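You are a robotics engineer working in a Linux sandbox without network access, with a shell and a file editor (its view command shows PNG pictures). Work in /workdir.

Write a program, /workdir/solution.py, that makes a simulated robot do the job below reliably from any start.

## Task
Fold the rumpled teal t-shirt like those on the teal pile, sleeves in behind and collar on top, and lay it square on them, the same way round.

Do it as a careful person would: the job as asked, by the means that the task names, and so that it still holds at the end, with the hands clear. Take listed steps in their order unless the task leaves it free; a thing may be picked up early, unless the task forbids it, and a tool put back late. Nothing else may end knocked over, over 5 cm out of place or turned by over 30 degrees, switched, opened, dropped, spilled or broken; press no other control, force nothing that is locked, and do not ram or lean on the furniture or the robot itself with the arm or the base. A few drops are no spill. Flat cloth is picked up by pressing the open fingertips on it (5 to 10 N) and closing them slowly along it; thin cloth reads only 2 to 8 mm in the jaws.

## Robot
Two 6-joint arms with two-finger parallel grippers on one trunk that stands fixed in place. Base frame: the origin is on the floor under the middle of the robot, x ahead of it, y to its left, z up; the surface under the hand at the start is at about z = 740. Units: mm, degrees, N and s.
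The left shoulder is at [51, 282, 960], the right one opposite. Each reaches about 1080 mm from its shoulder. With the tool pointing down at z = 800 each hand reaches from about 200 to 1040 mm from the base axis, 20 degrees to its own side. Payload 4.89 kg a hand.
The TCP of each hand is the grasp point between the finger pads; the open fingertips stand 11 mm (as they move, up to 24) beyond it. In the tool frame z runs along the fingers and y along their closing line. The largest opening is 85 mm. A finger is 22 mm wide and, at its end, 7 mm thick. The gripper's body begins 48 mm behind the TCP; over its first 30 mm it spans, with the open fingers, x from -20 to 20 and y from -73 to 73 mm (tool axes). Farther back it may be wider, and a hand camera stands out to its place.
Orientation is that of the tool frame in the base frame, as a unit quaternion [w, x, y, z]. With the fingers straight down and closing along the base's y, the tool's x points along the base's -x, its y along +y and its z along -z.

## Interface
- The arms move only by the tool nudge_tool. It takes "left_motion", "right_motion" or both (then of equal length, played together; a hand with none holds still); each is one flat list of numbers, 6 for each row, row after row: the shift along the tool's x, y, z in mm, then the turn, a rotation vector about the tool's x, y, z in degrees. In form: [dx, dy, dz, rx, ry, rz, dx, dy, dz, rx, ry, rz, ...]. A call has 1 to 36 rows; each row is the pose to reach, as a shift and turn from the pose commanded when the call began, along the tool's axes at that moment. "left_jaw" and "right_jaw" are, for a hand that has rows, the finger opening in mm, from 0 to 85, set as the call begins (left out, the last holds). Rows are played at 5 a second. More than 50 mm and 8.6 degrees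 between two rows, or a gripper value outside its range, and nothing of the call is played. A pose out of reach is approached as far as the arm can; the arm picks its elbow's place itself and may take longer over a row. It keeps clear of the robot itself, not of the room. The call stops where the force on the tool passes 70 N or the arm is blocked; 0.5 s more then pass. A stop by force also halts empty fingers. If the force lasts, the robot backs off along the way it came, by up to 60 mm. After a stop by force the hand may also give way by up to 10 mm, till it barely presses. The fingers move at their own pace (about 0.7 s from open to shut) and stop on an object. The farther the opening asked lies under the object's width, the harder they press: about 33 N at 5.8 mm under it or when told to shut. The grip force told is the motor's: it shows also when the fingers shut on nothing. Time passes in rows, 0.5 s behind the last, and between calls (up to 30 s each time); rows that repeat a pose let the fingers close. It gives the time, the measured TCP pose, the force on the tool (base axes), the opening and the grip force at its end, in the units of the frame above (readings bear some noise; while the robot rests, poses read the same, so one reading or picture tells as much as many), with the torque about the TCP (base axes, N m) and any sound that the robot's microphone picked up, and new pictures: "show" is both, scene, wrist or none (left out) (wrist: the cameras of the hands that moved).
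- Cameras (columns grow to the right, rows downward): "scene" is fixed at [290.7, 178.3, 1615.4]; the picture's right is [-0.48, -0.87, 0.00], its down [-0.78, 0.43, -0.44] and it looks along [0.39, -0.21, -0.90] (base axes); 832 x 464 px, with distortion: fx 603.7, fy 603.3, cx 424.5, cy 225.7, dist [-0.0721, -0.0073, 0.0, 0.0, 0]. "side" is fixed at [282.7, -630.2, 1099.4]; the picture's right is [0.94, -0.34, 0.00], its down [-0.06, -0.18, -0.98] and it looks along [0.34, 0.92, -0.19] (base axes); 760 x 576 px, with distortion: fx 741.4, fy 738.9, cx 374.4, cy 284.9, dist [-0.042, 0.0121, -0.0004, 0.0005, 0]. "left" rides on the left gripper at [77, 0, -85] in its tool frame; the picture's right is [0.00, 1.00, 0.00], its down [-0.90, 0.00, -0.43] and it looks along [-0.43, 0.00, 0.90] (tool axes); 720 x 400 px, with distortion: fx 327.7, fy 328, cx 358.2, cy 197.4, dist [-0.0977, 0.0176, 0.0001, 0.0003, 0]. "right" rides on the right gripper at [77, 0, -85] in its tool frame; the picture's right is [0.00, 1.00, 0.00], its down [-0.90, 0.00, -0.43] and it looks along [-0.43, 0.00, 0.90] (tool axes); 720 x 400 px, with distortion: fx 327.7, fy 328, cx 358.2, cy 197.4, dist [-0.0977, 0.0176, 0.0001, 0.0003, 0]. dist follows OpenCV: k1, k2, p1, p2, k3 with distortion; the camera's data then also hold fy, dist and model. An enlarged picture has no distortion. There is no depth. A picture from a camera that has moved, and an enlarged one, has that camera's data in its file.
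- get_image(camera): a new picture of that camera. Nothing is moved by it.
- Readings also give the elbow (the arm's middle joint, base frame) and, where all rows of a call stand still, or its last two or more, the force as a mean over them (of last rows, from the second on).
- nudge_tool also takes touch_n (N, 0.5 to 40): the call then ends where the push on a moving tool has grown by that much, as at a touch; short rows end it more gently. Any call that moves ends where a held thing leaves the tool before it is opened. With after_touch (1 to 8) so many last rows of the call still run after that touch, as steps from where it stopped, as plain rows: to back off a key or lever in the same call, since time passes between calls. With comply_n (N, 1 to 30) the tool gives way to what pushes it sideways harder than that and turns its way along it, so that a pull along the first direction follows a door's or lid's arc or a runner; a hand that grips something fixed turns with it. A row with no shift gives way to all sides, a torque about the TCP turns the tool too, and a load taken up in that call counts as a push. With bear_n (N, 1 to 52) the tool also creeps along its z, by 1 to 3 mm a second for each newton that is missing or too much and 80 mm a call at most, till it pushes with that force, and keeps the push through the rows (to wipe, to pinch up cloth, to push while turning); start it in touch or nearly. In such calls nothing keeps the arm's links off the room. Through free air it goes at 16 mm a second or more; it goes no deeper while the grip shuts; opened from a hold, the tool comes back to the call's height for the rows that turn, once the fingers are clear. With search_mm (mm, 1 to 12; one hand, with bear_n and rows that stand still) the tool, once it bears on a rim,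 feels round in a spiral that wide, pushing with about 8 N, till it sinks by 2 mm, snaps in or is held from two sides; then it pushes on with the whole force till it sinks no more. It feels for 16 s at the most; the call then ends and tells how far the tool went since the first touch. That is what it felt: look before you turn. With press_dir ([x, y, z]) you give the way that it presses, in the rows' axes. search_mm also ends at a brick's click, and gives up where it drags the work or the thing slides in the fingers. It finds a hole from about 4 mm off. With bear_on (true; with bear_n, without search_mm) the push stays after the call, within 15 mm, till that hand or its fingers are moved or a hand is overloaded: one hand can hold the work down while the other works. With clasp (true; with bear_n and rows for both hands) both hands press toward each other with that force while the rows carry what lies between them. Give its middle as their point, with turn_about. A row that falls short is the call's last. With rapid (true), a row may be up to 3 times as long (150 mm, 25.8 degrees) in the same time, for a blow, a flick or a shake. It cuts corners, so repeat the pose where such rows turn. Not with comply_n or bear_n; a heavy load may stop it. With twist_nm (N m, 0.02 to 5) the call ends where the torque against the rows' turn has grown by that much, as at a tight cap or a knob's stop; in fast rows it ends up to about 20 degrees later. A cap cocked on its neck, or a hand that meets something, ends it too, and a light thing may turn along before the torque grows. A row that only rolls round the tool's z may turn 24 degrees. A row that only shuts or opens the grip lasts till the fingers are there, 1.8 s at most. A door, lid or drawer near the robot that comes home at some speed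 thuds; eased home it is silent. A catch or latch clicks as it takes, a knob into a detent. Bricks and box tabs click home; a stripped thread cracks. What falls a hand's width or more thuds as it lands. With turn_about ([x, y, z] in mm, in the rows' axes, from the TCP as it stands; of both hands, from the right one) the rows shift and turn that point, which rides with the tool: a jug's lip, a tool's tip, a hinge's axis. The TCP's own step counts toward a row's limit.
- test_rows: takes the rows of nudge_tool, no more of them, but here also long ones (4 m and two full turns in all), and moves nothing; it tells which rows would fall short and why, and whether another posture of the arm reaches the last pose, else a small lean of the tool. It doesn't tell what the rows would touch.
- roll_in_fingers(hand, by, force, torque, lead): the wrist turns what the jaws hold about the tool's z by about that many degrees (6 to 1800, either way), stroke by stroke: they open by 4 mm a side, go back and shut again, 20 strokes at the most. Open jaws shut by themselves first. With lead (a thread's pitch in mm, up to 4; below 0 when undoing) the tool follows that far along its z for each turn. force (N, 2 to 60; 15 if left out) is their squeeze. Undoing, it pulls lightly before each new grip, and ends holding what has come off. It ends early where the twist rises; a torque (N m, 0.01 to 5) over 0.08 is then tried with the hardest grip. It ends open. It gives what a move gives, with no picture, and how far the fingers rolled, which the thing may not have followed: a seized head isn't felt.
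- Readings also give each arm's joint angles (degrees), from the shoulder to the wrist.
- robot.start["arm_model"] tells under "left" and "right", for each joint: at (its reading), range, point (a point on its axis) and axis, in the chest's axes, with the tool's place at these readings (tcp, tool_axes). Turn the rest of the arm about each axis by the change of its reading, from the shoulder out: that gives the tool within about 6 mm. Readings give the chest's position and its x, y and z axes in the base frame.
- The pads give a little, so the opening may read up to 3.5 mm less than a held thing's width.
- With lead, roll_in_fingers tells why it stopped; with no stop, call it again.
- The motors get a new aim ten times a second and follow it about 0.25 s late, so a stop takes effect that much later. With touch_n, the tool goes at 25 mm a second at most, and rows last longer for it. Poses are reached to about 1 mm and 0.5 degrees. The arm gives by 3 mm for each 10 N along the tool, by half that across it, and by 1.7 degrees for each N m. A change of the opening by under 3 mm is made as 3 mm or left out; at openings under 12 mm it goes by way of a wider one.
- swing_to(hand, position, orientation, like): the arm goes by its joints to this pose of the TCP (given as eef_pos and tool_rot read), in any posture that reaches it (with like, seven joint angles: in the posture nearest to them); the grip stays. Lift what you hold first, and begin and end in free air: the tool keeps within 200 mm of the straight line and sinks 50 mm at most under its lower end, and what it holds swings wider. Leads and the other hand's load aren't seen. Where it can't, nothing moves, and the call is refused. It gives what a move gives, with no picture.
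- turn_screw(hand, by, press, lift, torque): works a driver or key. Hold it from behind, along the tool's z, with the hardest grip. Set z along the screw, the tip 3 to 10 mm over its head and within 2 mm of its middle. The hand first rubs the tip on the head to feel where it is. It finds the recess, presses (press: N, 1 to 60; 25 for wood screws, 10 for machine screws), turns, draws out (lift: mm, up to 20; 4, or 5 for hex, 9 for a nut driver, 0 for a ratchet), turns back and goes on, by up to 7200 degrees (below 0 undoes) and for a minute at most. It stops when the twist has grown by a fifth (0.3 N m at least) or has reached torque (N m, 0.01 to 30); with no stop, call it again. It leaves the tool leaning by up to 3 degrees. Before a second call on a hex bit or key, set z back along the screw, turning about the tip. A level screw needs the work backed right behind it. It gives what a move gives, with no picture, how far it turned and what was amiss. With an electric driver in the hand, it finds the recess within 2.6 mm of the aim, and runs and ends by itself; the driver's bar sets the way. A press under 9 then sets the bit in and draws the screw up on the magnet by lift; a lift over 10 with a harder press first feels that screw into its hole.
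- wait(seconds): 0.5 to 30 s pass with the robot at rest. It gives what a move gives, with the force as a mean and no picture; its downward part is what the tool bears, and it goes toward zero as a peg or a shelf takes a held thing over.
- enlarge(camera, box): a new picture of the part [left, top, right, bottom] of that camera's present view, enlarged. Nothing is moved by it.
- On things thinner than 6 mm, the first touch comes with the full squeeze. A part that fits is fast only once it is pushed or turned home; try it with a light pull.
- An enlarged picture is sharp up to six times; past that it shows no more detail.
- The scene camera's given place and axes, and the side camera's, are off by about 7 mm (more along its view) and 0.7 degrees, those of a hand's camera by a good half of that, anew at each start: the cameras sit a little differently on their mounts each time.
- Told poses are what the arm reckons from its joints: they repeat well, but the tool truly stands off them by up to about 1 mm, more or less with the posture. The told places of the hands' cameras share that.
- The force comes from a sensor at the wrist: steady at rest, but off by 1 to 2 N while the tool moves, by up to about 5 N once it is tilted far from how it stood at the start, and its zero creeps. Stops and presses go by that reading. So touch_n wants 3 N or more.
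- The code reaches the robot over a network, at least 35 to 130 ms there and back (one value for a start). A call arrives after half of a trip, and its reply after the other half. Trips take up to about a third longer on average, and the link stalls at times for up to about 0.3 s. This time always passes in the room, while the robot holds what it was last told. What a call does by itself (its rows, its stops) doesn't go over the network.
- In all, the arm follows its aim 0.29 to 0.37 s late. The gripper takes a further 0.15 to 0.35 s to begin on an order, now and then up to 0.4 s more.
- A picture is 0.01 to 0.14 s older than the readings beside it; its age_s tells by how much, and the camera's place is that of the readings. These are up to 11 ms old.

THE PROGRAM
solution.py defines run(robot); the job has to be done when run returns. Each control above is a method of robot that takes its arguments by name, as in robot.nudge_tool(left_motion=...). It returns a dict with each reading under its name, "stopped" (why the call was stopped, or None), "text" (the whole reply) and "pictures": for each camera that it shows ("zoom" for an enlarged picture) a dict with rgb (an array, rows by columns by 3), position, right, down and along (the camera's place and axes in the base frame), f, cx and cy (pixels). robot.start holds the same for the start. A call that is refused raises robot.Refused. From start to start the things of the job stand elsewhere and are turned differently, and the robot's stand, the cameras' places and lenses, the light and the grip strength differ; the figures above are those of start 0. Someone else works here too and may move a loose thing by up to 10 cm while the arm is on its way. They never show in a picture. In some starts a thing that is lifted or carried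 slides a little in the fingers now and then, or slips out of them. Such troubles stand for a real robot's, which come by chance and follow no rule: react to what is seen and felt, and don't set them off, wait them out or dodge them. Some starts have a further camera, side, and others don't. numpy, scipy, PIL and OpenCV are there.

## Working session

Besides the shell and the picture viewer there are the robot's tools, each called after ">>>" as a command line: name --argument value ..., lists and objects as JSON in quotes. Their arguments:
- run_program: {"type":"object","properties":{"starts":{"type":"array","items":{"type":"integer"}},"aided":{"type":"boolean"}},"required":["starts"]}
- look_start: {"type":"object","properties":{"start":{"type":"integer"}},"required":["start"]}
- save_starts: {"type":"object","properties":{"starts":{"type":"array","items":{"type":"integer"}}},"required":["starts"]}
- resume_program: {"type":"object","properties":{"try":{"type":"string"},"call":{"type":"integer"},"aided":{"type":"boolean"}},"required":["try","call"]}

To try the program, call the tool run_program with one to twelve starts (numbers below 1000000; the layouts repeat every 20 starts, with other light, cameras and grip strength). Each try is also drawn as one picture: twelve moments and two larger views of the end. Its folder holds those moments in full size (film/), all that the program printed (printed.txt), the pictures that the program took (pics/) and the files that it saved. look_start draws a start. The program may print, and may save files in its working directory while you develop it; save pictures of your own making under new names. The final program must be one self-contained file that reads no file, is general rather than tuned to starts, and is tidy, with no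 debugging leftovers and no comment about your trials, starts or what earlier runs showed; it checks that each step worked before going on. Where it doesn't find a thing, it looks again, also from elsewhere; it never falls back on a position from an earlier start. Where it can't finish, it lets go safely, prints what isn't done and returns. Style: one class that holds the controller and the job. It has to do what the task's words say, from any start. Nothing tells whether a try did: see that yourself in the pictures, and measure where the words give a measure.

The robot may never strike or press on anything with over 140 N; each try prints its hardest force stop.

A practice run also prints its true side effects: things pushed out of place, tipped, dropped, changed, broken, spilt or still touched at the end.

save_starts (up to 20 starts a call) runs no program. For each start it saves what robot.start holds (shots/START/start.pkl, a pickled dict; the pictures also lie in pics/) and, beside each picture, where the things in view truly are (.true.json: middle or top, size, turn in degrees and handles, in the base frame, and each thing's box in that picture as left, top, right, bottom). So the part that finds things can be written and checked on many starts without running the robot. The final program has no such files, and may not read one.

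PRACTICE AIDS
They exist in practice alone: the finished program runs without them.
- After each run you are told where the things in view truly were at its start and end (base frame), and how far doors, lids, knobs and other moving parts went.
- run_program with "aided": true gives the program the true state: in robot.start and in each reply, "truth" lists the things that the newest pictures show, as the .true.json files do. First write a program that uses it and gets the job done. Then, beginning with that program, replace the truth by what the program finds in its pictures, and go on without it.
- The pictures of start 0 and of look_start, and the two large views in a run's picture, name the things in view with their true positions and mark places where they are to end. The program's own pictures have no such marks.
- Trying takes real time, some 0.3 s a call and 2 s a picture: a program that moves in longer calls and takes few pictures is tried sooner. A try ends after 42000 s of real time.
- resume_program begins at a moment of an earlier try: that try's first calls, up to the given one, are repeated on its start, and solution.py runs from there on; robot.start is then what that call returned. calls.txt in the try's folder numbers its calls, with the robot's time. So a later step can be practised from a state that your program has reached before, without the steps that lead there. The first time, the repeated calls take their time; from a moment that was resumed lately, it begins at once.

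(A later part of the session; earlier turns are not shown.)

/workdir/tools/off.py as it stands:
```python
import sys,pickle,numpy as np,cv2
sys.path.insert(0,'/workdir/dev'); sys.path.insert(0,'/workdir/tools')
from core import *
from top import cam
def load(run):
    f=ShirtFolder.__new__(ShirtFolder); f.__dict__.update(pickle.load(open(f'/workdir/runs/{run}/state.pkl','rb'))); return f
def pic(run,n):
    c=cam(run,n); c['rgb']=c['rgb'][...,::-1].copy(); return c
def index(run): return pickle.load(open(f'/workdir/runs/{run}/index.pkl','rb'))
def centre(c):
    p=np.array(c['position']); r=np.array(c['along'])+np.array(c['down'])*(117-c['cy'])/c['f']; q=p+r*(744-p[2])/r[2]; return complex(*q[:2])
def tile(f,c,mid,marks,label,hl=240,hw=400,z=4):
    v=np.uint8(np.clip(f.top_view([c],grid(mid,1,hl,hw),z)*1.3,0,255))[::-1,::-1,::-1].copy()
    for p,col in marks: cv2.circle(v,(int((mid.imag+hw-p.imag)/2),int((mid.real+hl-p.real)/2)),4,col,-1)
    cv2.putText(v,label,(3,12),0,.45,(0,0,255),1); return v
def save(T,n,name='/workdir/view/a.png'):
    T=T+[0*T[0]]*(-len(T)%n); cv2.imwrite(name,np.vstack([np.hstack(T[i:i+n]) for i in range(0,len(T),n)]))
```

```bash
cd /workdir; cat dev/wrap.py; cat dev/batch4.py; cat solution.py
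```

```text
"""Logging wrapper for practice runs."""
import os,re,time,pickle,traceback,inspect,numpy as np
import core
from core import *
class TimeUp(Exception): pass
def R(x): return np.round(x).astype(int).tolist() if not np.iscomplexobj(x) else complex(np.round(x))
class Spy:
    def __init__(s,r,limit):
        s.r=r; s.start=r.start; s.Refused=r.Refused; s.calls=[]; s.t0=time.time(); s.f=open('log.txt','a'); s.t=r.start['t']; s.limit=limit; s.truth=None; s.n=0; s.np=0; s.index=[]
    def log(s,*a): print('[%d|%.0f|%.1f]'%(s.n,time.time()-s.t0,s.t),*a,file=s.f,flush=True)
    def where(s):
        return '/'.join(f.function for f in reversed(inspect.stack(0)) if f.filename.endswith('core.py') and f.function not in('send','do_job','spread','move'))
    def call(s,n,k,extra=False):
        if time.time()-s.t0>s.limit and not extra: raise TimeUp
        o=getattr(s.r,n)(**k); s.n+=1; s.t=o.get('t',s.t); w=s.where()
        if not extra: s.calls.append((n,k,o))
        if 'left_eef_pos' in o:
            s.log(w,' '.join('%s%s F%s w%.1f'%(h[0].upper(),R(o[h+'_eef_pos']),R(o[h+'_contact_force']),o[h+'_grip_width']) for h in HANDS),o['stopped'] or '', *['| '+l[:160] for l in o.get('text','').split('\n') if re.search('short|reach|block|clear',l)])
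        for c,p in (o.get('pictures') or {}).items():
            s.np+=1; name='v%03d_%s.jpg'%(s.n,c); cv2.imwrite(name,p['rgb'][...,::-1],[1,92]); s.index.append((name,w,s.t,{a:b for a,b in p.items() if a!='rgb'}))
        for t in o.get('truth') or []:
            if t['name']=='teal t-shirt':
                if not s.truth or t.get('own_corners')!=s.truth.get('own_corners'): s.log('   TRUTH',{a:b for a,b in t.items() if a not in('box','name')})
                s.truth=t
        return o
    def __getattr__(s,n): return lambda **k:s.call(n,k)
    def snap(s,*cams):
        for c in cams:
            if c in s.start['pictures']: s.call('get_image',dict(camera=c),True)
    def dump(s): pickle.dump((s.start,s.calls),open('calls.pkl','wb')); pickle.dump(s.index,open('index.pkl','wb'))
class Logged(ShirtFolder):
    V={}
    def log(s,*a): s.robot.log('  ',*a)
    def holding(s): return any(0.3<s.reading[h+'_grip_width']<20 for h in HANDS)
    def move(s,*st,**k):
        if s.V.get('split') and k.get('speed')==250 and len(st)>4:
            n=len(st)//3
            for part in (st[:n],st[n:2*n],st[2*n:]): super().move(*part,**dict(k,ramp=0.2)); s.robot.snap('side','scene')
            return []
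        o=super().move(*st,**k)
        if s.holding() and k.get('speed')in(120,250,350,380,400): s.robot.snap('side','scene')
        return o
    def plan(s,*a):
        o,h=super().plan(*a); s.log('plan',R(o),R(np.angle(h,deg=True))); return o,h
    def find_corner(s,*a):
        t,i=super().find_corner(*a); s.log('corner',R(t),R(np.angle(i,deg=True))); return t,i
    def see_end(s,*a):
        p,t=super().see_end(*a); s.log('end',R(t),'expected',R(a[1])); return p,t
    def pull_taut(s,*a):
        o=super().pull_taut(*a); s.log('TAUT',round(o),s.holders()); s.story.append('T%d'%o); s.robot.snap('side','scene'); return o
    def fit_shoulders(s,*a):
        o=super().fit_shoulders(*a); s.log('fit',round(o[0],1),R(o[1]),R(np.angle(o[2],deg=True))); return o
    def take_heap(s): s.story.append('heap'); return super().take_heap()
    def take_tail(s): s.story.append('tail'); return super().take_tail()
    def fold_in_half(s,*a): s.story.append('half'); return super().fold_in_half(*a)
    def fold_onto_pile(s,*a): s.story.append('pile'); return super().fold_onto_pile(*a)
    def note(s,t):
        s.log('TROUBLE',t); x='!'+str(t)[:28]
        if s.story.count(x)<2: s.story.append(x)
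        s.robot.snap('side','scene')
    def find_hem(s,*a):
        o=ShirtFolder.find_hem(*a); s.log('hem',o and {h:R(p) for h,p in o.items()}); s.hem_seen=bool(o)
        if o: s.story.append('hem')
        return o
    hem_seen=False
    def shoulder_grip(s,pts,side):
        if side<0: s.log('top edge',[round(pts.real[abs(pts.imag-a)<3].max(initial=-999)) for a in range(-320,321,40)])
        o=super().shoulder_grip(pts,side); s.log('grip',R(o)); return o
    story=[]
    def match_print(s,*a,**k):
        t=super().match_print(*a,**k); s.log('match',R(t[0]),round(np.angle(t[1],deg=True),1),round(float(t[2]),2)); return t
    def survey(s):
        o=super().survey(); s.log('survey',round(s.table,1),round(s.pile_top,1),{k:np.round(v,2) for k,v in s.pile.items() if k!='stamp'},np.round(s.eye_error,1)); return o
    def let_go(s):
        s.log('LET GO')
        if time.time()-s.robot.t0>s.V.get('last_start',1e9): raise TimeUp
        super().let_go()
def drive(robot,cls,limit,job=lambda f:f.do_job()):
    spy=Spy(robot,limit); f=cls(spy)
    try: job(f)
    except TimeUp: print('time up',round(spy.t))
    except Exception: spy.log(traceback.format_exc()); print(traceback.format_exc()[-200:])
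    try: spy.snap('scene','side')
    finally:
        spy.dump(); pickle.dump({k:v for k,v in f.__dict__.items() if k not in('robot',)},open('state.pkl','wb')); print(*f.story[:40],'end',round(spy.t),round(time.time()-spy.t0))
def start_number():
    m=re.search(r'start(\d+)',os.getcwd()); return int(m.group(1)) if m else 0
from wrap import *
VAR={0:dict(split=1,over=1),2:dict(over=1),4:dict(wide=1),5:dict(wide=1,split=1),7:dict(long=1,over=1),8:dict(left=1,lean=34,split=1),10:dict(wide=1),17:dict(split=1),
     14:dict(drag='y'),13:dict(drag='press',wide=1),6:dict(drag='x',over=1),3:dict(drag='y'),1:dict(drag='x')}
class F(Logged):
    min_lean=0
    def first_hand(s,t): return s.eye if s.V.get('left') else super().first_hand(t)
    def last_stage(s,origin,heading,way,span):
        if s.V.get('wide') and HEM_SPAN<span: return s.abreast(origin+60j*heading,heading,way,min(span-15,640))
        return super().last_stage(origin,heading,way,span)
    def pull_taut(s,stage_at,step):
        if s.V.get('over') and s.hem_seen and step==50:
            g=stage_at(s.held_span()-25)
            s.move(*s.hoist({h:(v[0]+480*v[2],600,*v[2:]) for h,v in g.items()},via=0.9),speed=500,ramp=0.2)
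        s.hem_seen=False
        return super().pull_taut(stage_at,step)
    def check_half(s,p,f,c):
        s.log('half fold',round(f),'collar',round(c),'length',round(c-f),round(s.pile['length'])); s.story.append('L%d'%(c-f))
        s.log('half top edge',[round(p.real[abs(p.imag-a)<3].max(initial=-999)) for a in range(-200,201,40)])
        if abs(c-f-s.pile['length'])>60: raise RuntimeError('half length')
    def pinch_stop(s,hand,place,facing,opening,level):
        if s.min_lean: l=s.min_lean*toward(facing,s.outward(hand,place)); return place,level+s.tip_depth(opening,l),facing,l
        return super().pinch_stop(hand,place,facing,opening,level)
    def shoulder_pinch(s,g,up):
        s.up=up; s.story.append('up' if up else 'down')
        if not up: s.min_lean=s.V.get('lean',0)
        try: s.pinch(g)
        finally: s.min_lean=0
    def half_lean(s,lean,up): return lean if up else -lean*1.7
    def side_way(s,half):
        w=super().side_way(half)
        return w[:3]+((half+24,280,35,45),(half+5,250,35,45))+w[5:] if s.V.get('long') else w
    def offset(s,short=0):
        h=s.pile['heading']; away=-1j*s.work_side*h
        places=grid(s.pile['lettering']-short*away,h,200,200)
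        ink=s.cloth_and_ink(s.top_view(s.look(s.pile['middle']-short*away,h),places,s.pile_top+12))[1]
        p,t,sc=s.match_print(places,ink); o=(p-s.pile['lettering'])/h; s.log('OFFSET',R(o),round(np.angle(t/h,deg=True),1)); s.story.append('off%s'%R(o)); return -(o*h/away).real,sc
    def draw_over(s,d):
        m,sc=s.offset(d); s.robot.snap('side','scene')
        if sc>.6 and abs(m-d)<45: d=m
        mode=s.V.get('drag','y'); hand,h=s.eye,s.pile['heading']; away=-1j*s.work_side*h
        if mode=='y': return super().draw_over(d)
        place=s.pile['middle']+away*(s.pile['width']/2-d-25)
        if mode=='x':
            s.pinch({hand:(place,away)},opening=50,level=s.pile_top+5); s.check_grip(hand); z=s.pile_top+36
            s.move({hand:(place,z,away,0)},{hand:(place+away*d,z,away,25*away)},speed=120); s.release(hand,opening=45)
        else:
            l=20*away; z=s.pile_top+8+s.tip_depth(85,l)
            s.move({hand:(place,z+80,away,l)},jaws={hand:85}); s.move({hand:(place,z,away,l)},speed=200)
            inv=s.axes_of(hand).inv(); n=int(d/16)+1
            s.send({hand:[[0]*6]*3+[np.r_[inv.apply([(away*x).real,(away*x).imag,0]),0,0,0] for x in np.linspace(0,d,n+1)[1:]]},bear_n=5)
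            s.robot.snap('side','scene'); s.release(hand,opening=85)
    def close_views(s):
        h=s.pile['heading']
        try:
            for along in (110,-110): s.look(s.pile['middle']+along*h,h,380)
        except RuntimeError as t: s.log(t)
    def do_job(s):
        s.shirt=s.survey()
        for _ in range(4):
            try: s.fold_onto_pile(*s.fold_in_half(*s.spread())); s.offset(); s.close_views(); return
            except RuntimeError as t: s.note(t); s.let_go()
def run(robot):
    F.V=dict(VAR.get(start_number()%20,VAR[0]),last_start=8000)
    drive(robot,F,12000)
import sys
sys.path.insert(0,'/workdir/dev')
from batch4 import run
```

```bash
cd /workdir; cat dev/mock.py; cat dev/mockrun.py; cat /tmp/m3.py; cat tools/ends.py; cat tools/lg.py; cat tools/vs.py; ls runs | tail -30; nproc; free -g
```

```text
"""Kinematic stand-in with a flat-picture renderer: catches program errors, reach and clearance trouble."""
import sys,pickle,json,numpy as np,cv2
from scipy.spatial.transform import Rotation as Rot
H=('left','right'); BASE={'left':np.array([60.,420,960]),'right':np.array([60.,-420,960])}; SG={'left':-1,'right':1}
PILES={k:(650+386j,1) for k in (0,5,7,8,9,18,19)}
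PILES.update({2:(450+386j,1),4:(550+386j,1),10:(800+386j,1),14:(800+436j,1),15:(800+436j,1),16:(700+436j,1),17:(750+436j,1),13:(750+486j,1),6:(700+536j,1),3:(750+586j,1),11:(750+586j,1),1:(600+736j,1),12:(850-250j,np.exp(-.25j*np.pi))})
def links(h,p,R):
    z=R[:,2]; W=p-242*z; d=W-BASE[h]; r=np.hypot(d[0],d[1])
    psi=np.arctan2(d[1],d[0])-SG[h]*np.arcsin(min(1,134/r)); n=np.array([-np.sin(psi),np.cos(psi),0]); u=np.array([np.cos(psi),np.sin(psi),0])
    a5=np.cross(z,n); a5/=np.linalg.norm(a5); W2=W-100*a5; W1=W2-SG[h]*134*n; v=W1-BASE[h]; D=np.linalg.norm(v)
    al=np.arctan2(v[2],v@u)+np.arccos(np.clip((425**2+D*D-392**2)/(2*425*D),-1,1)); E=BASE[h]+425*(np.cos(al)*u+np.array([0,0,np.sin(al)]))
    i=SG[h]*138*n; cam=p+R@[77,0,-85]
    roll=np.degrees(np.arctan2(a5@R[:,1],-a5@R[:,0]))
    return dict(reach=D,roll=roll,caps=[(BASE[h]+i,E+i,55),(E+i,E,55),(E,W1,45),(W1-SG[h]*15*n,W2,46),(W2,W,46),(W+0*z,p-75*z,45),(p-63*z-45*R[:,1],p-63*z+45*R[:,1],20),(p-100*z,cam,22),(p-48*z,p+15*z,10)])
def pts(L): return np.array([np.r_[a+(b-a)*t,r] for a,b,r in L['caps'] for t in np.linspace(0,1,7)])
TEAL=(55,105,103)
SHIRT=np.array([0+246j,430+240j,400+285j,545+345j,625+238j,685+80j,668+40j]); SHIRT=np.r_[SHIRT,np.conj(SHIRT[::-1])]
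class Mock:
    Refused=ValueError; verbose=True
    def __init__(s,k):
        s.k=k; s.start=pickle.load(open(f'/workdir/shots/{k}/start.pkl','rb')); s.d={a:b for a,b in s.start.items() if a!='pictures'}; s.d['t']=0
        s.P,s.E=PILES[k]; s.warn={}; s.stage=''; s.pics=[]
        T=[t for t in json.load(open(f'/workdir/shots/{k}/pics/000_scene.true.json'))['things'] if t['name']=='teal t-shirt'][0]
        c=complex(*T['centre'][:2]); s.draw([c+np.exp(1j*np.arange(9)*.7)*np.array([130,100,140,110,150,100,140,120,135])],(c+20*s.E,s.E))
        s.cmd={h:s.pose(h) for h in H}
    def px(s,p): q=(np.asarray(p)-s.P)/s.E; return np.stack([(q.imag+1500)/2,(q.real+900)/2],-1)
    def poly(s,p,c): cv2.fillPoly(s.tex,[np.int32(np.round(s.px(p)*16))],c,cv2.LINE_AA,4)
    def rect(s,o,e,a0,a1,b0,b1,c): s.poly(o+e*np.array([a0+1j*b0,a1+1j*b0,a1+1j*b1,a0+1j*b1]),c)
    def stamp(s,o,e):
        W=(205,205,195)
        for b in np.linspace(-86,86,16): s.rect(o,e,-10,10,b-3,b+3,W)
        for b in np.linspace(-66,66,16): s.rect(o,e,-38,-32,b-2,b+2,W)
        s.rect(o,e,25,105,-22,22,W); s.rect(o,e,29,101,-18,18,TEAL); s.rect(o,e,45,85,-3,3,(200,180,60))
    def draw(s,polys,stamp=None):
        s.tex=np.full((900,1100,3),30,np.uint8); R=lambda *a:s.rect(s.P,s.E,*a)
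        R(-250,900,-1290,700,(170,165,155)); R(-190,-30,-1000,-745,(170,140,30)); R(0,110,-1020,-835,(150,60,40)); R(230,420,-1250,-830,(90,90,90))
        for p in polys: s.poly(p,TEAL)
        if stamp: s.stamp(*stamp)
        s.low=s.tex; s.tex=np.zeros_like(s.low)
        s.poly(s.P+s.E*np.array([-182+141j,158+141j,182+80j,168,182-80j,158-141j,-182-141j]),TEAL); s.stamp(s.P-85*s.E,s.E); s.top=s.tex
    def pose(s,h):
        q=s.d[h+'_tool_rot']; return np.array(s.d[h+'_eef_pos'],float),Rot.from_quat([*q[1:],q[0]]).as_matrix()
    def picture(s,h):
        p,R=s.pose(h); c=dict(position=p+R@[77,0,-85],right=R@[0,1,0],down=R@[-.903,0,-.43],along=R@[-.43,0,.903],f=328.,fy=328.,cx=358.,cy=197.,dist=[0,0,0,0,0])
        v,u=np.mgrid[:400,:720]; ray=((u-358)/328)[...,None]*c['right']+((v-197)/328)[...,None]*c['down']+c['along']; out=[]
        for z,tex in ((742,s.low),(777,s.top)):
            t=(z-c['position'][2])/np.minimum(ray[...,2],-1e-3); q=np.float32(s.px(c['position'][0]+t*ray[...,0]+1j*(c['position'][1]+t*ray[...,1])))
            out.append(cv2.remap(tex,q[...,0],q[...,1],cv2.INTER_LINEAR))
        c['rgb']=np.where(out[1][...,1:2]>60,out[1],out[0]); s.pics.append(c); return c
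    def note(s,what,v):
        key=(s.stage,what)
        if round(float(v))>s.warn.get(key,(0,))[0]: s.warn[key]=(round(float(v)),)+tuple(int(x) for h in H for x in s.now[h][0]-[s.P.real,s.P.imag,740]) if s.verbose else (round(float(v)),)
    def check(s,poses):
        Q={}; s.now=poses
        for h in H:
            L=links(h,*poses[h]); Q[h]=q=pts(L)
            if L['reach']>812: s.note(h+' reach',L['reach']-812)
            if L['reach']<200: s.note(h+' near',200-L['reach'])
            if abs(L['roll'])>172: s.note(h+' roll',abs(L['roll']))
            loc=(q[:,0]+1j*q[:,1]-s.P)/s.E
            for nm,v in (('wall',(loc.imag+q[:,3]).max()-234),('backwall',(loc.real+q[:,3]).max()-465),('table',(745-q[:-7,2]+q[:-7,3])[loc.real[:-7]>-280].max(initial=-1)),
                 ('clutter',np.minimum.reduce([-820-loc.imag+q[:,3],loc.real+q[:,3]+10,np.where(loc.real+q[:,3]>220,1020,880)-q[:,2]+q[:,3]]).max())):
                if v>0: s.note(h+' '+nm,v)
        g=(np.linalg.norm(Q['left'][:,None,:3]-Q['right'][None,:,:3],axis=2)-Q['left'][:,None,3]-Q['right'][None,:,3]).min()
        if g<45: s.note('arms close',45-g)
    def nudge_tool(s,**k):
        rows={h:np.reshape(k[h+'_motion'],(-1,6)) for h in H if h+'_motion' in k}; n=len(next(iter(rows.values()))); assert 1<=n<=36 and all(len(r)==n for r in rows.values())
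        m=3 if k.get('rapid') else 1; cur=dict(s.cmd); s.d['stopped']=None
        for i in range(n):
            for h,r in rows.items():
                p0,R0=s.cmd[h]; p=p0+R0@r[i,:3]; R=R0@Rot.from_rotvec(r[i,3:],degrees=True).as_matrix()
                if np.linalg.norm(p-cur[h][0])>50*m or np.degrees(Rot.from_matrix(cur[h][1].T@R).magnitude())>8.6*m: s.note('ROW TOO LONG',np.degrees(Rot.from_matrix(cur[h][1].T@R).magnitude()))
                cur[h]=(p,R)
                if 'touch_n' in k:
                    q=(complex(*p[:2])-s.P)/s.E; z=803 if abs(q.real)<180 and abs(q.imag)<140 else 764
                    if p[2]<z: p[2]=z; s.d['stopped']='touch'
            s.check(cur)
            if s.d['stopped']: break
        s.cmd=cur; s.d['t']+=n*.2+.65
        for h in rows:
            p,R=cur[h]; q=Rot.from_matrix(R).as_quat(); s.d[h+'_eef_pos']=p.round(1).tolist(); s.d[h+'_tool_rot']=[q[3],*q[:3]]
            s.d[h+'_contact_force']=[0,0,8 if p[2]<770 else 0]
            if h+'_jaw' in k:
                if k[h+'_jaw']==0: s.d['t']+=1.6/len(rows)
                s.d[h+'_grip_width']=max(k[h+'_jaw'],2)
        line=cur['left'][0]-cur['right'][0]; sp=np.linalg.norm(line)
        if getattr(s,'taut',None) and min(cur[h][0][2] for h in H)>1000:
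            T=max(sp-s.taut,0)*.2*line/sp; s.d['left_contact_force']=(-T).tolist(); s.d['right_contact_force']=T.tolist()
        s.before_picture()
        return dict(s.d,pictures={h:s.picture(h) for h in rows} if k.get('show') else {})
    def before_picture(s): pass
    def get_image(s,camera): s.before_picture(); return {'pictures':{camera:s.picture(camera)}}
import sys,traceback,numpy as np
sys.path.insert(0,'/workdir/dev')
import core
from core import *
from mock import Mock,SHIRT
class F(ShirtFolder):
    pending=None; k=0
    def stage(s,n): s.robot.stage=n; s.times.append((n,round(s.robot.d['t'])))
    def note(s,t): print('  trouble',s.robot.stage,t); s.n+=1; assert s.n<3
    def take_heap(s): s.stage('heap'); return super().take_heap()
    def first_hand(s,t): return s.eye if s.flip else super().first_hand(t)
    def take_tail(s): s.stage('tail'); return super().take_tail()
    def lay_out(s):
        s.k+=1; s.stage('lay%d'%s.k); s.robot.taut=(780,680,480)[min(s.k,3)-1]; return super().lay_out()
    def plan(s,*a):
        o,h=super().plan(*a); m=s.robot; s.plans.append((m.stage,complex(np.round((o-m.P)/m.E)),round(np.angle(h/m.E,deg=True))))
        if m.stage=='tail': m.draw([o+h*np.array([-560,-480-60j,0-50j,50j,-480+60j])])
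        if m.stage=='lay1':
            l=s.lat*SIDE[s.holders()[0]]; m.draw([o+h*np.array([90+1j*l,280+1j*l+130j,280+230j,400+230j,400-230j,280-230j,280+1j*l-130j])])
        if m.stage=='lay2': m.draw([o+h*np.array([30+246j,30-246j,400-240j,400+240j])])
        if m.stage=='lay3':
            e=-h; hem=o+h*(685+max(-70,(390-o.real)/h.real)); P=SHIRT.copy(); P=np.where(P.real<240,240+1j*P.imag,P)
            m.draw([hem+e*P],None if s.flip else (hem+e*425,e))
        if m.stage=='half':
            L=s.pile['length']+8; hem=o+h*(L/2-685)
            P=SHIRT.copy(); P=np.where(P.real<685-L,685-L+1j*P.imag,P); m.taut=370
            m.draw([hem+h*P],(hem+h*425,h))
        return o,h
    def check_half(s,p,f,c): s.plans.append(('len',round(c-f)))
    def side_stages(s,*a):
        o=super().side_stages(*a); s.plans.append(('short',o[1])); return o
def go(k,flip=False,lat=0):
    m=Mock(k); f=F(m); f.times=[]; f.plans=[]; f.flip=flip; f.lat=lat; f.n=0
    try:
        f.stage('survey'); f.shirt=f.survey()
        fr=f.spread()
        f.stage('half'); fr=f.fold_in_half(*fr)
        f.stage('pile'); f.fold_onto_pile(*fr)
        f.stage('end')
    except Exception: print(traceback.format_exc()[-300:])
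    print(k,m.P,f.times[-1],*['%s %s %s'%(p+('',))[:3] for p in f.plans if p[0] not in('lay2','lay3','len')]); print('   warn',*['%s %s'%(' '.join(a),str(b).replace(' ','')) for a,b in m.warn.items() if b[0]>5 and a[0]!='survey'],flush=True)
    return m,f
if __name__=='__main__':
    for k in map(int,sys.argv[1:]): m,f=go(k,False,170); go(k,True,-170)
    print(f.times)
import sys,os; sys.path.insert(0,'/workdir/dev'); os.makedirs('/tmp/mk',exist_ok=True); os.chdir('/tmp/mk')
import importlib,mockrun,wrap; B=importlib.import_module(sys.argv[1])
from mock import Mock
class Sp(wrap.Spy):
    def __getattr__(s,n): return getattr(s.r,n) if n in('P','E','draw','d','stage') else super().__getattr__(n)
    def __setattr__(s,n,v): setattr(s.r,n,v) if n in('stage','taut') else object.__setattr__(s,n,v)
    def snap(s,*c): pass
class G(mockrun.F,B.F):
    note=B.F.note
    def fold_in_half(s,*a): s.stage('half'); return super().fold_in_half(*a)
    def fold_onto_pile(s,*a): s.stage('pile'); return super().fold_onto_pile(*a)
for k in map(int,sys.argv[2:]):
    m=Mock(k); G.V=B.VAR[k]; f=G(Sp(m,1e9)); f.story=[]; f.times=[]; f.plans=[]; f.flip=bool(G.V.get('left')); f.lat=0; f.n=0; m.stage='survey'
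    f.do_job(); print(k,*f.story,round(m.d['t']),{' '.join(a):b for a,b in m.warn.items() if b[0]>5 and a[0]!='survey'})
"""ends.py batch : top views of the final pile"""
import sys,glob
sys.path.insert(0,'/workdir/tools')
from off import *
T=[]
for d in sorted(glob.glob(f'/workdir/runs/{sys.argv[1]}_*')):
    run=d.split('/')[-1]; f=load(run)
    L=[i for i in index(run) if i[0].endswith('left.jpg') and i[1] in ('look',)]
    if len(L)<3: continue
    P=[pic(run,i[0][1:-4]) for i in L[-3:]]
    places=grid(f.pile['middle'],f.pile['heading'],260,220)
    v=f.top_view(P[:1],places,f.pile_top+8)
    v=np.uint8(np.clip(v*1.5,0,255))[::-1,::-1,::-1].copy(); v=cv2.resize(v,None,fx=1.7,fy=1.7,interpolation=cv2.INTER_CUBIC)
    k=.85; cv2.rectangle(v,(int((220-143)*k),int((260-186)*k)),(int((220+143)*k),int((260+186)*k)),(0,0,255),1)
    cv2.putText(v,run,(3,14),0,.5,(0,0,255),1); T.append(v)
save(T,5)
import sys,re
run=sys.argv[1]; a,b=int(sys.argv[2]),int(sys.argv[3]); 
for l in open(f'/workdir/runs/{run}/log.txt'):
    m=re.match(r'\[(\d+)\|(\d+)\|([\d.]+)\](.*)',l)
    if not m: print(l.rstrip()[:200]); continue
    if not a<=int(m[1])<=b: continue
    t=m[4]
    if 'TRUTH' in t:
        if len(sys.argv)>4:
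            d=eval(t[t.index('{'):]); print(m[1],'   T',[[round(v) for v in c] for c in d['own_corners']],[round(v) for v in d['neck']],d.get('lies_open'))
        continue
    t=re.sub(r'take_\w+|fold_in_half|fold_onto_pile',lambda k:k[0].split('_')[-1],t).replace(', ',',').replace('','')
    print(m[1],m[3],t.strip()[:230])
"""vs.py run first last cams cols w : sheet of logged pictures"""
import sys,pickle,os
sys.path.insert(0,'/workdir/tools')
from sheet import sheet
def pick(run,a,b,cams):
    idx=pickle.load(open(f'/workdir/runs/{run}/index.pkl','rb'))
    return [(f'/workdir/runs/{run}/{n}',f'{run[4:]} {n[1:-4]} {w[:24]}') for n,w,t,c in idx if a<=int(n[1:4])<=b and n[5:-4] in cams]
if __name__=='__main__':
    run,a,b,cams,cols,w=sys.argv[1:7]; L=pick(run,int(a),int(b),cams.split(','))
    sheet([f for f,_ in L],sys.argv[7] if len(sys.argv)>7 else '/workdir/view/a.png',int(cols),int(w),[l for _,l in L]); print(len(L))
008_start2
008_start4
008_start5
008_start7
008_start8
008_start9
009_start60
009_start61
009_start62
009_start63
009_start65
009_start66
009_start67
009_start68
009_start70
009_start73
009_start74
009_start77
010_start80
010_start81
010_start82
010_start84
010_start85
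010_start86
010_start87
010_start88
010_start90
010_start93
010_start94
010_start97
2
               total        used        free      shared  buff/cache   available
Mem:               3           0           3           0           0           3
Swap:              0           0           0
```

```bash
cd /workdir; python3 tools/ends.py 010; cat tools/halves.py tools/folds.py tools/top.py; ls runs/010*82*/ | head -40
```

```text
"""halves.py kind runs : top views in the lettering's frame (kind: top or half)"""
import sys,glob,re
sys.path.insert(0,'/workdir/tools')
from off import *
def C(s): return complex(s.strip('()'))
T=[]; kind=sys.argv[1]
for d in sorted(sum((glob.glob('/workdir/runs/'+a) for a in sys.argv[2:]),[])):
    run=d.split('/')[-1]; f=load(run); truth=None
    for l in open(d+'/log.txt'):
        m=re.match(r'\[(\d+)\|(\d+)\|([\d.]+)\]\s*(.*)',l)
        if not m: continue
        t=m[4]; w=t.split()
        if w[0]=='TRUTH': truth=eval(t[t.index('{'):])
        elif w[0]=='match': frame=(C(w[1]),turn(float(w[2])))
        elif w[0]=='fit': frame=(C(w[2]),turn(float(w[3])))
        elif t.startswith('half fold' if kind=='half' else 'top edge'):
            c=pic(run,int(m[1])); c['position']=np.array(c['position'])
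            e=f.eye_error*unit(complex(*(-np.array(c['down']))[:2])); c['position']-=[e.real,e.imag,0]
            v=f.top_view([c],grid(frame[0]+50*frame[1],frame[1],230,320),4); v=np.uint8(np.clip(v*1.5,0,255))[::-1,::-1,::-1].copy(); k=.72; v=cv2.resize(v,None,fx=2*k,fy=2*k,interpolation=cv2.INTER_CUBIC)
            P=lambda z:(int((320-z.imag)*k),int((280-z.real)*k))
            cv2.rectangle(v,P(255+143j),P(-105-143j),(0,0,255),1)
            if truth:
                for q,col in zip(truth['own_corners'],((255,0,0),(255,0,0),(0,255,255),(0,255,255))): cv2.circle(v,P((complex(*q[:2])-frame[0])/frame[1]),3,col,-1)
            cv2.putText(v,run+' '+m[1],(3,14),0,.5,(0,0,255),1); T.append(v)
save(T,4)
"""folds.py runs : truth in the lettering's frame at the top lay, after the half fold, at the end"""
import sys,re,glob,numpy as np
def C(s): return complex(s.strip('()'))
def R(z): return '(%d,%d)'%(round(z.real),round(z.imag))
for d in sorted(sum((glob.glob('/workdir/runs/'+a) for a in sys.argv[1:]),[])):
    print('==',d[14:]); T=None; frame=None; plan=None
    def show(tag,fr):
        if T: print('  ',tag,'hem',*[R((complex(*c[:2])-fr[0])/fr[1]) for c in T['own_corners'][:2]],'sl',*[R((complex(*c[:2])-fr[0])/fr[1]) for c in T['own_corners'][2:]],'neck',R((complex(*T['neck'][:2])-fr[0])/fr[1]),round(T['neck'][2]))
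    for l in open(d+'/log.txt'):
        m=re.match(r'\[(\d+)\|(\d+)\|([\d.]+)\]\s*(.*)',l)
        if not m: continue
        t=m[4]; w=t.split()
        if w[0]=='TRUTH': T=eval(t[t.index('{'):])
        elif w[0]=='plan': plan=(C(w[1]),np.exp(1j*np.radians(float(w[2]))))
        elif w[0]=='match': frame=(C(w[1]),np.exp(1j*np.radians(float(w[2])))); sc=w[3]
        elif w[0]=='fit': frame=(C(w[2]),np.exp(1j*np.radians(float(w[3])))); sc='fit'+w[1]
        elif t.startswith('top edge'):
            print(' ',m[1],'top: lettering at',R((frame[0]-plan[0])/plan[1]),round(np.angle(-frame[1]/plan[1],deg=True)),sc,t[9:].replace(' ','').replace('-999','_')); show('top',frame); g=[]
        elif w[0]=='grip': g.append(w[1])
        elif t.startswith('half fold'):
            print(' ',m[1],'grips',*g,'half: lettering at',R((frame[0]-plan[0])/plan[1]),round(np.angle(frame[1]/plan[1],deg=True)),sc,'fold',w[2]); show('half',frame)
        elif t.startswith('half top'): print('   ',t[14:].replace(' ','').replace('-999','_'))
        elif w[0]=='OFFSET': show('end '+w[1]+w[2],frame)
import sys,pickle,numpy as np,cv2
sys.path.insert(0,'/workdir/tools')
from geo import ortho
def cam(run,n):
    idx=pickle.load(open(f'/workdir/runs/{run}/index.pkl','rb'))
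    name,w,t,c=[i for i in idx if (i[0][1:-4]==n if isinstance(n,str) else int(i[0][1:4])==n)][0]
    return dict(c,rgb=cv2.imread(f'/workdir/runs/{run}/{name}'))
def top(run,n,mid,z=745,h=250,res=1,gain=1.6):
    im=ortho(cam(run,n),mid.real-h,mid.real+h,mid.imag-h,mid.imag+h,z,res); return cv2.convertScaleAbs(im,alpha=gain)
def px(p,mid,h=250,res=1): return (int((mid.imag+h-p.imag)/res),int((mid.real+h-p.real)/res))
calls.pkl
calls.txt
film
film.png
index.pkl
log.txt
pics
printed.txt
solution.py
state.pkl
v001_left.jpg
v001_right.jpg
v002_left.jpg
v002_right.jpg
v003_left.jpg
v003_right.jpg
v005_left.jpg
v013_left.jpg
v015_left.jpg
v017_left.jpg
v019_right.jpg
v026_side.jpg
v027_scene.jpg
v028_left.jpg
v029_left.jpg
v037_side.jpg
v038_scene.jpg
v040_side.jpg
v041_scene.jpg
v043_right.jpg
v044_right.jpg
v047_side.jpg
v048_scene.jpg
v049_right.jpg
v050_right.jpg
v059_side.jpg
v060_scene.jpg
v062_side.jpg
v063_scene.jpg
v065_left.jpg
```

View /workdir/view/a.png

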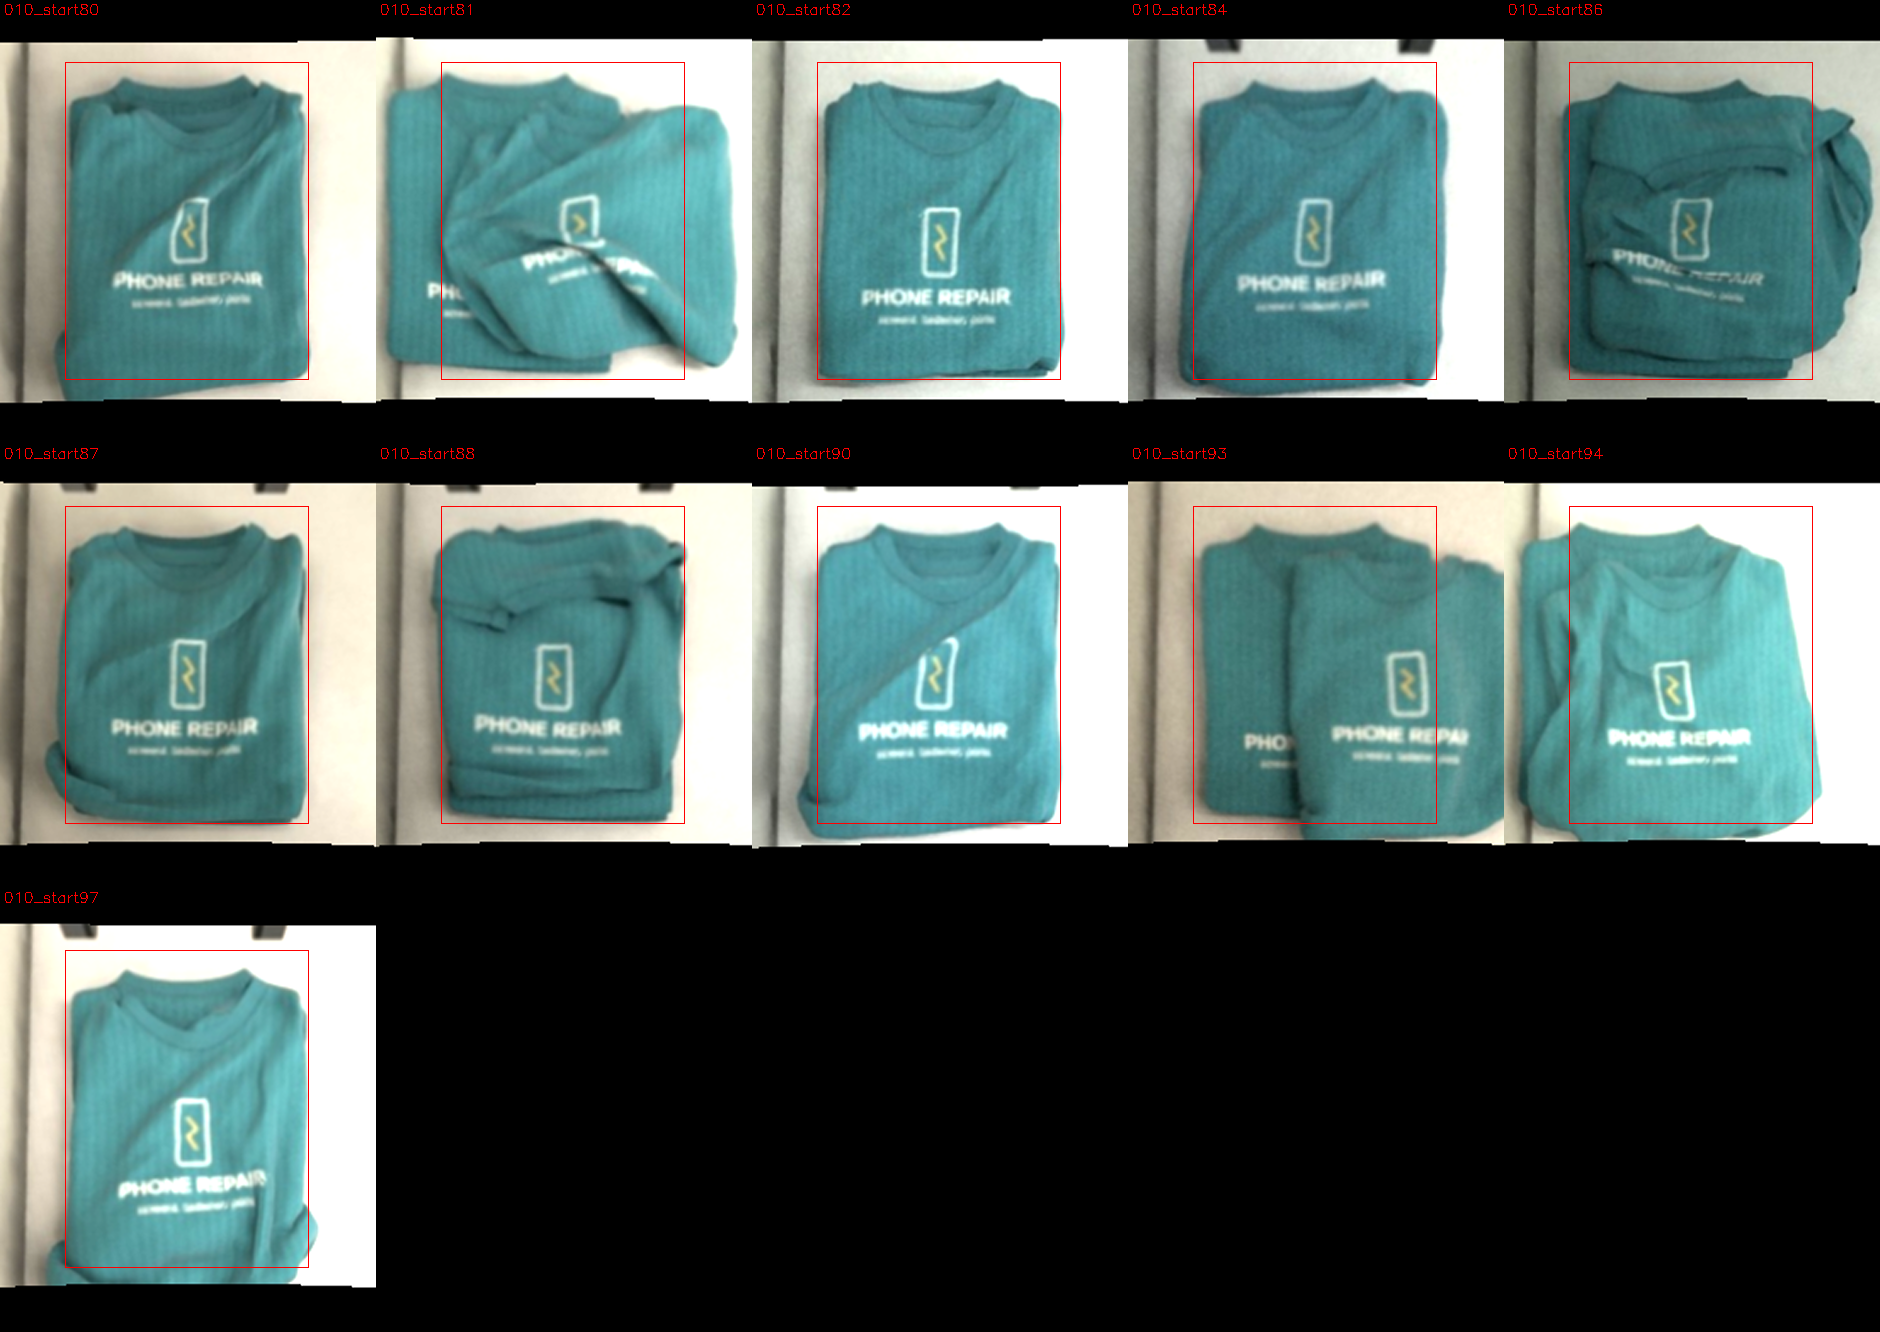

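View /workdir/runs/010_start82/film.png

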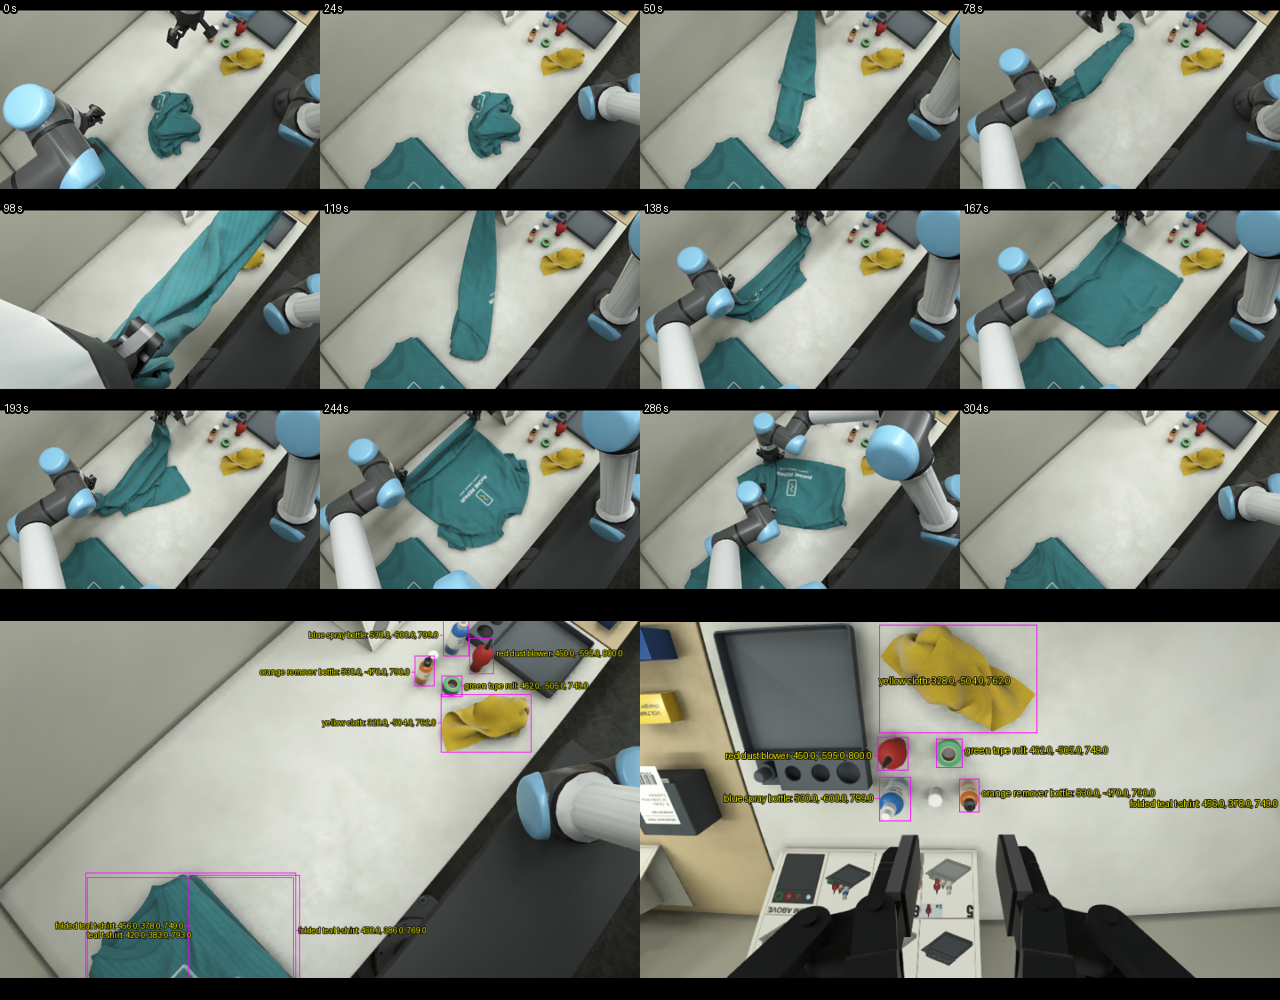

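```bash
cd /workdir; cat > /tmp/q.py <<'E'
import pickle,sys
for r in ('010_start81','010_start94','010_start93','010_start82'):
    s,c=pickle.load(open(f'runs/{r}/calls.pkl','rb'))
    print(r); last=None
    for i,(n,k,o) in enumerate([('s',0,s)]+c):
        T=[(t['name'],t.get('centre'),t.get('size'),t.get('turn')) for t in o.get('truth') or [] if 'folded' in t['name']]
        if T and T!=last: print(i,T); last=T
E
python3 /tmp/q.py | cut -c1-260 | head -40; cat runs/010_start94/printed.txt | tail -20 | cut -c1-400
```

```text
010_start81
0 [('folded teal t-shirt', [600.0, 736.0, 769.0], [286.0, 372.0, 20.0], None), ('folded teal t-shirt', [606.0, 728.0, 749.0], [286.0, 372.0, 20.0], None)]
7 [('folded teal t-shirt', [606.0, 728.0, 749.0], [286.0, 372.0, 20.0], None), ('folded teal t-shirt', [600.0, 736.0, 769.0], [286.0, 372.0, 20.0], None)]
8 [('folded teal t-shirt', [600.0, 736.0, 769.0], [286.0, 372.0, 20.0], None), ('folded teal t-shirt', [606.0, 728.0, 749.0], [286.0, 372.0, 20.0], None)]
18 [('folded teal t-shirt', [600.0, 736.0, 769.0], [286.0, 372.0, 20.0], None)]
20 [('folded teal t-shirt', [606.0, 728.0, 749.0], [286.0, 372.0, 20.0], None), ('folded teal t-shirt', [600.0, 736.0, 769.0], [286.0, 372.0, 20.0], None)]
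27 [('folded teal t-shirt', [600.0, 736.0, 769.0], [286.0, 372.0, 20.0], None)]
29 [('folded teal t-shirt', [606.0, 728.0, 749.0], [286.0, 372.0, 20.0], None), ('folded teal t-shirt', [600.0, 736.0, 769.0], [286.0, 372.0, 20.0], None)]
36 [('folded teal t-shirt', [600.0, 736.0, 769.0], [286.0, 372.0, 20.0], None)]
38 [('folded teal t-shirt', [606.0, 728.0, 749.0], [286.0, 372.0, 20.0], None), ('folded teal t-shirt', [600.0, 736.0, 769.0], [286.0, 372.0, 20.0], None)]
45 [('folded teal t-shirt', [600.0, 736.0, 769.0], [286.0, 372.0, 20.0], None)]
47 [('folded teal t-shirt', [606.0, 728.0, 749.0], [286.0, 372.0, 20.0], None), ('folded teal t-shirt', [600.0, 736.0, 769.0], [286.0, 372.0, 20.0], None)]
54 [('folded teal t-shirt', [600.0, 736.0, 769.0], [286.0, 372.0, 20.0], None)]
56 [('folded teal t-shirt', [606.0, 728.0, 749.0], [286.0, 372.0, 20.0], None), ('folded teal t-shirt', [600.0, 736.0, 769.0], [286.0, 372.0, 20.0], None)]
63 [('folded teal t-shirt', [600.0, 736.0, 769.0], [286.0, 372.0, 20.0], None)]
65 [('folded teal t-shirt', [606.0, 728.0, 749.0], [286.0, 372.0, 20.0], None), ('folded teal t-shirt', [600.0, 736.0, 769.0], [286.0, 372.0, 20.0], None)]
73 [('folded teal t-shirt', [600.0, 736.0, 769.0], [286.0, 372.0, 20.0], None)]
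74 [('folded teal t-shirt', [606.0, 728.0, 749.0], [286.0, 372.0, 20.0], None), ('folded teal t-shirt', [600.0, 736.0, 769.0], [286.0, 372.0, 20.0], None)]
81 [('folded teal t-shirt', [600.0, 736.0, 769.0], [286.0, 372.0, 20.0], None)]
83 [('folded teal t-shirt', [606.0, 728.0, 749.0], [286.0, 372.0, 20.0], None), ('folded teal t-shirt', [600.0, 736.0, 769.0], [286.0, 372.0, 20.0], None)]
90 [('folded teal t-shirt', [600.0, 736.0, 769.0], [286.0, 372.0, 20.0], None)]
92 [('folded teal t-shirt', [606.0, 728.0, 749.0], [286.0, 372.0, 20.0], None), ('folded teal t-shirt', [600.0, 736.0, 769.0], [286.0, 372.0, 20.0], None)]
99 [('folded teal t-shirt', [600.0, 736.0, 769.0], [286.0, 372.0, 20.0], None)]
101 [('folded teal t-shirt', [606.0, 728.0, 749.0], [286.0, 372.0, 20.0], None), ('folded teal t-shirt', [600.0, 736.0, 769.0], [286.0, 372.0, 20.0], None)]
108 [('folded teal t-shirt', [600.0, 736.0, 769.0], [286.0, 372.0, 20.0], None)]
110 [('folded teal t-shirt', [606.0, 728.0, 749.0], [286.0, 372.0, 20.0], None), ('folded teal t-shirt', [600.0, 736.0, 769.0], [286.0, 372.0, 20.0], None)]
118 [('folded teal t-shirt', [600.0, 736.0, 769.0], [286.0, 372.0, 20.0], None)]
119 [('folded teal t-shirt', [606.0, 728.0, 749.0], [286.0, 372.0, 20.0], None), ('folded teal t-shirt', [600.0, 736.0, 769.0], [286.0, 372.0, 20.0], None)]
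126 [('folded teal t-shirt', [600.0, 736.0, 769.0], [286.0, 372.0, 20.0], None)]
128 [('folded teal t-shirt', [606.0, 728.0, 749.0], [286.0, 372.0, 20.0], None), ('folded teal t-shirt', [600.0, 736.0, 769.0], [286.0, 372.0, 20.0], None)]
143 [('folded teal t-shirt', [600.0, 736.0, 769.0], [286.0, 372.0, 20.0], None)]
150 [('folded teal t-shirt', [606.0, 728.0, 749.0], [286.0, 372.0, 20.0], None), ('folded teal t-shirt', [600.0, 736.0, 769.0], [286.0, 372.0, 20.0], None)]
157 [('folded teal t-shirt', [600.0, 736.0, 769.0], [286.0, 372.0, 20.0], None)]
159 [('folded teal t-shirt', [606.0, 728.0, 749.0], [286.0, 372.0, 20.0], None), ('folded teal t-shirt', [600.0, 736.0, 769.0], [286.0, 372.0, 20.0], None)]
166 [('folded teal t-shirt', [600.0, 736.0, 769.0], [286.0, 372.0, 20.0], None)]
168 [('folded teal t-shirt', [606.0, 728.0, 749.0], [286.0, 372.0, 20.0], None), ('folded teal t-shirt', [600.0, 736.0, 769.0], [286.0, 372.0, 20.0], None)]
175 [('folded teal t-shirt', [600.0, 736.0, 769.0], [286.0, 372.0, 20.0], None)]
177 [('folded teal t-shirt', [606.0, 728.0, 749.0], [286.0, 372.0, 20.0], None), ('folded teal t-shirt', [600.0, 736.0, 769.0], [286.0, 372.0, 20.0], None)]
184 [('folded teal t-shirt', [600.0, 736.0, 769.0], [286.0, 372.0, 20.0], None)]
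186 [('folded teal t-shirt', [606.0, 728.0, 749.0], [286.0, 372.0, 20.0], None), ('folded teal t-shirt', [600.0, 736.0, 769.0], [286.0, 372.0, 20.0], None)]
heap tail T755 T703 hem T473 half up T327 pile L374 off(2-101j) off(-0+20j) end 190 7250Exception ignored on flushing sys.stdout:
BrokenPipeError: [Errno 32] Broken pipe
```

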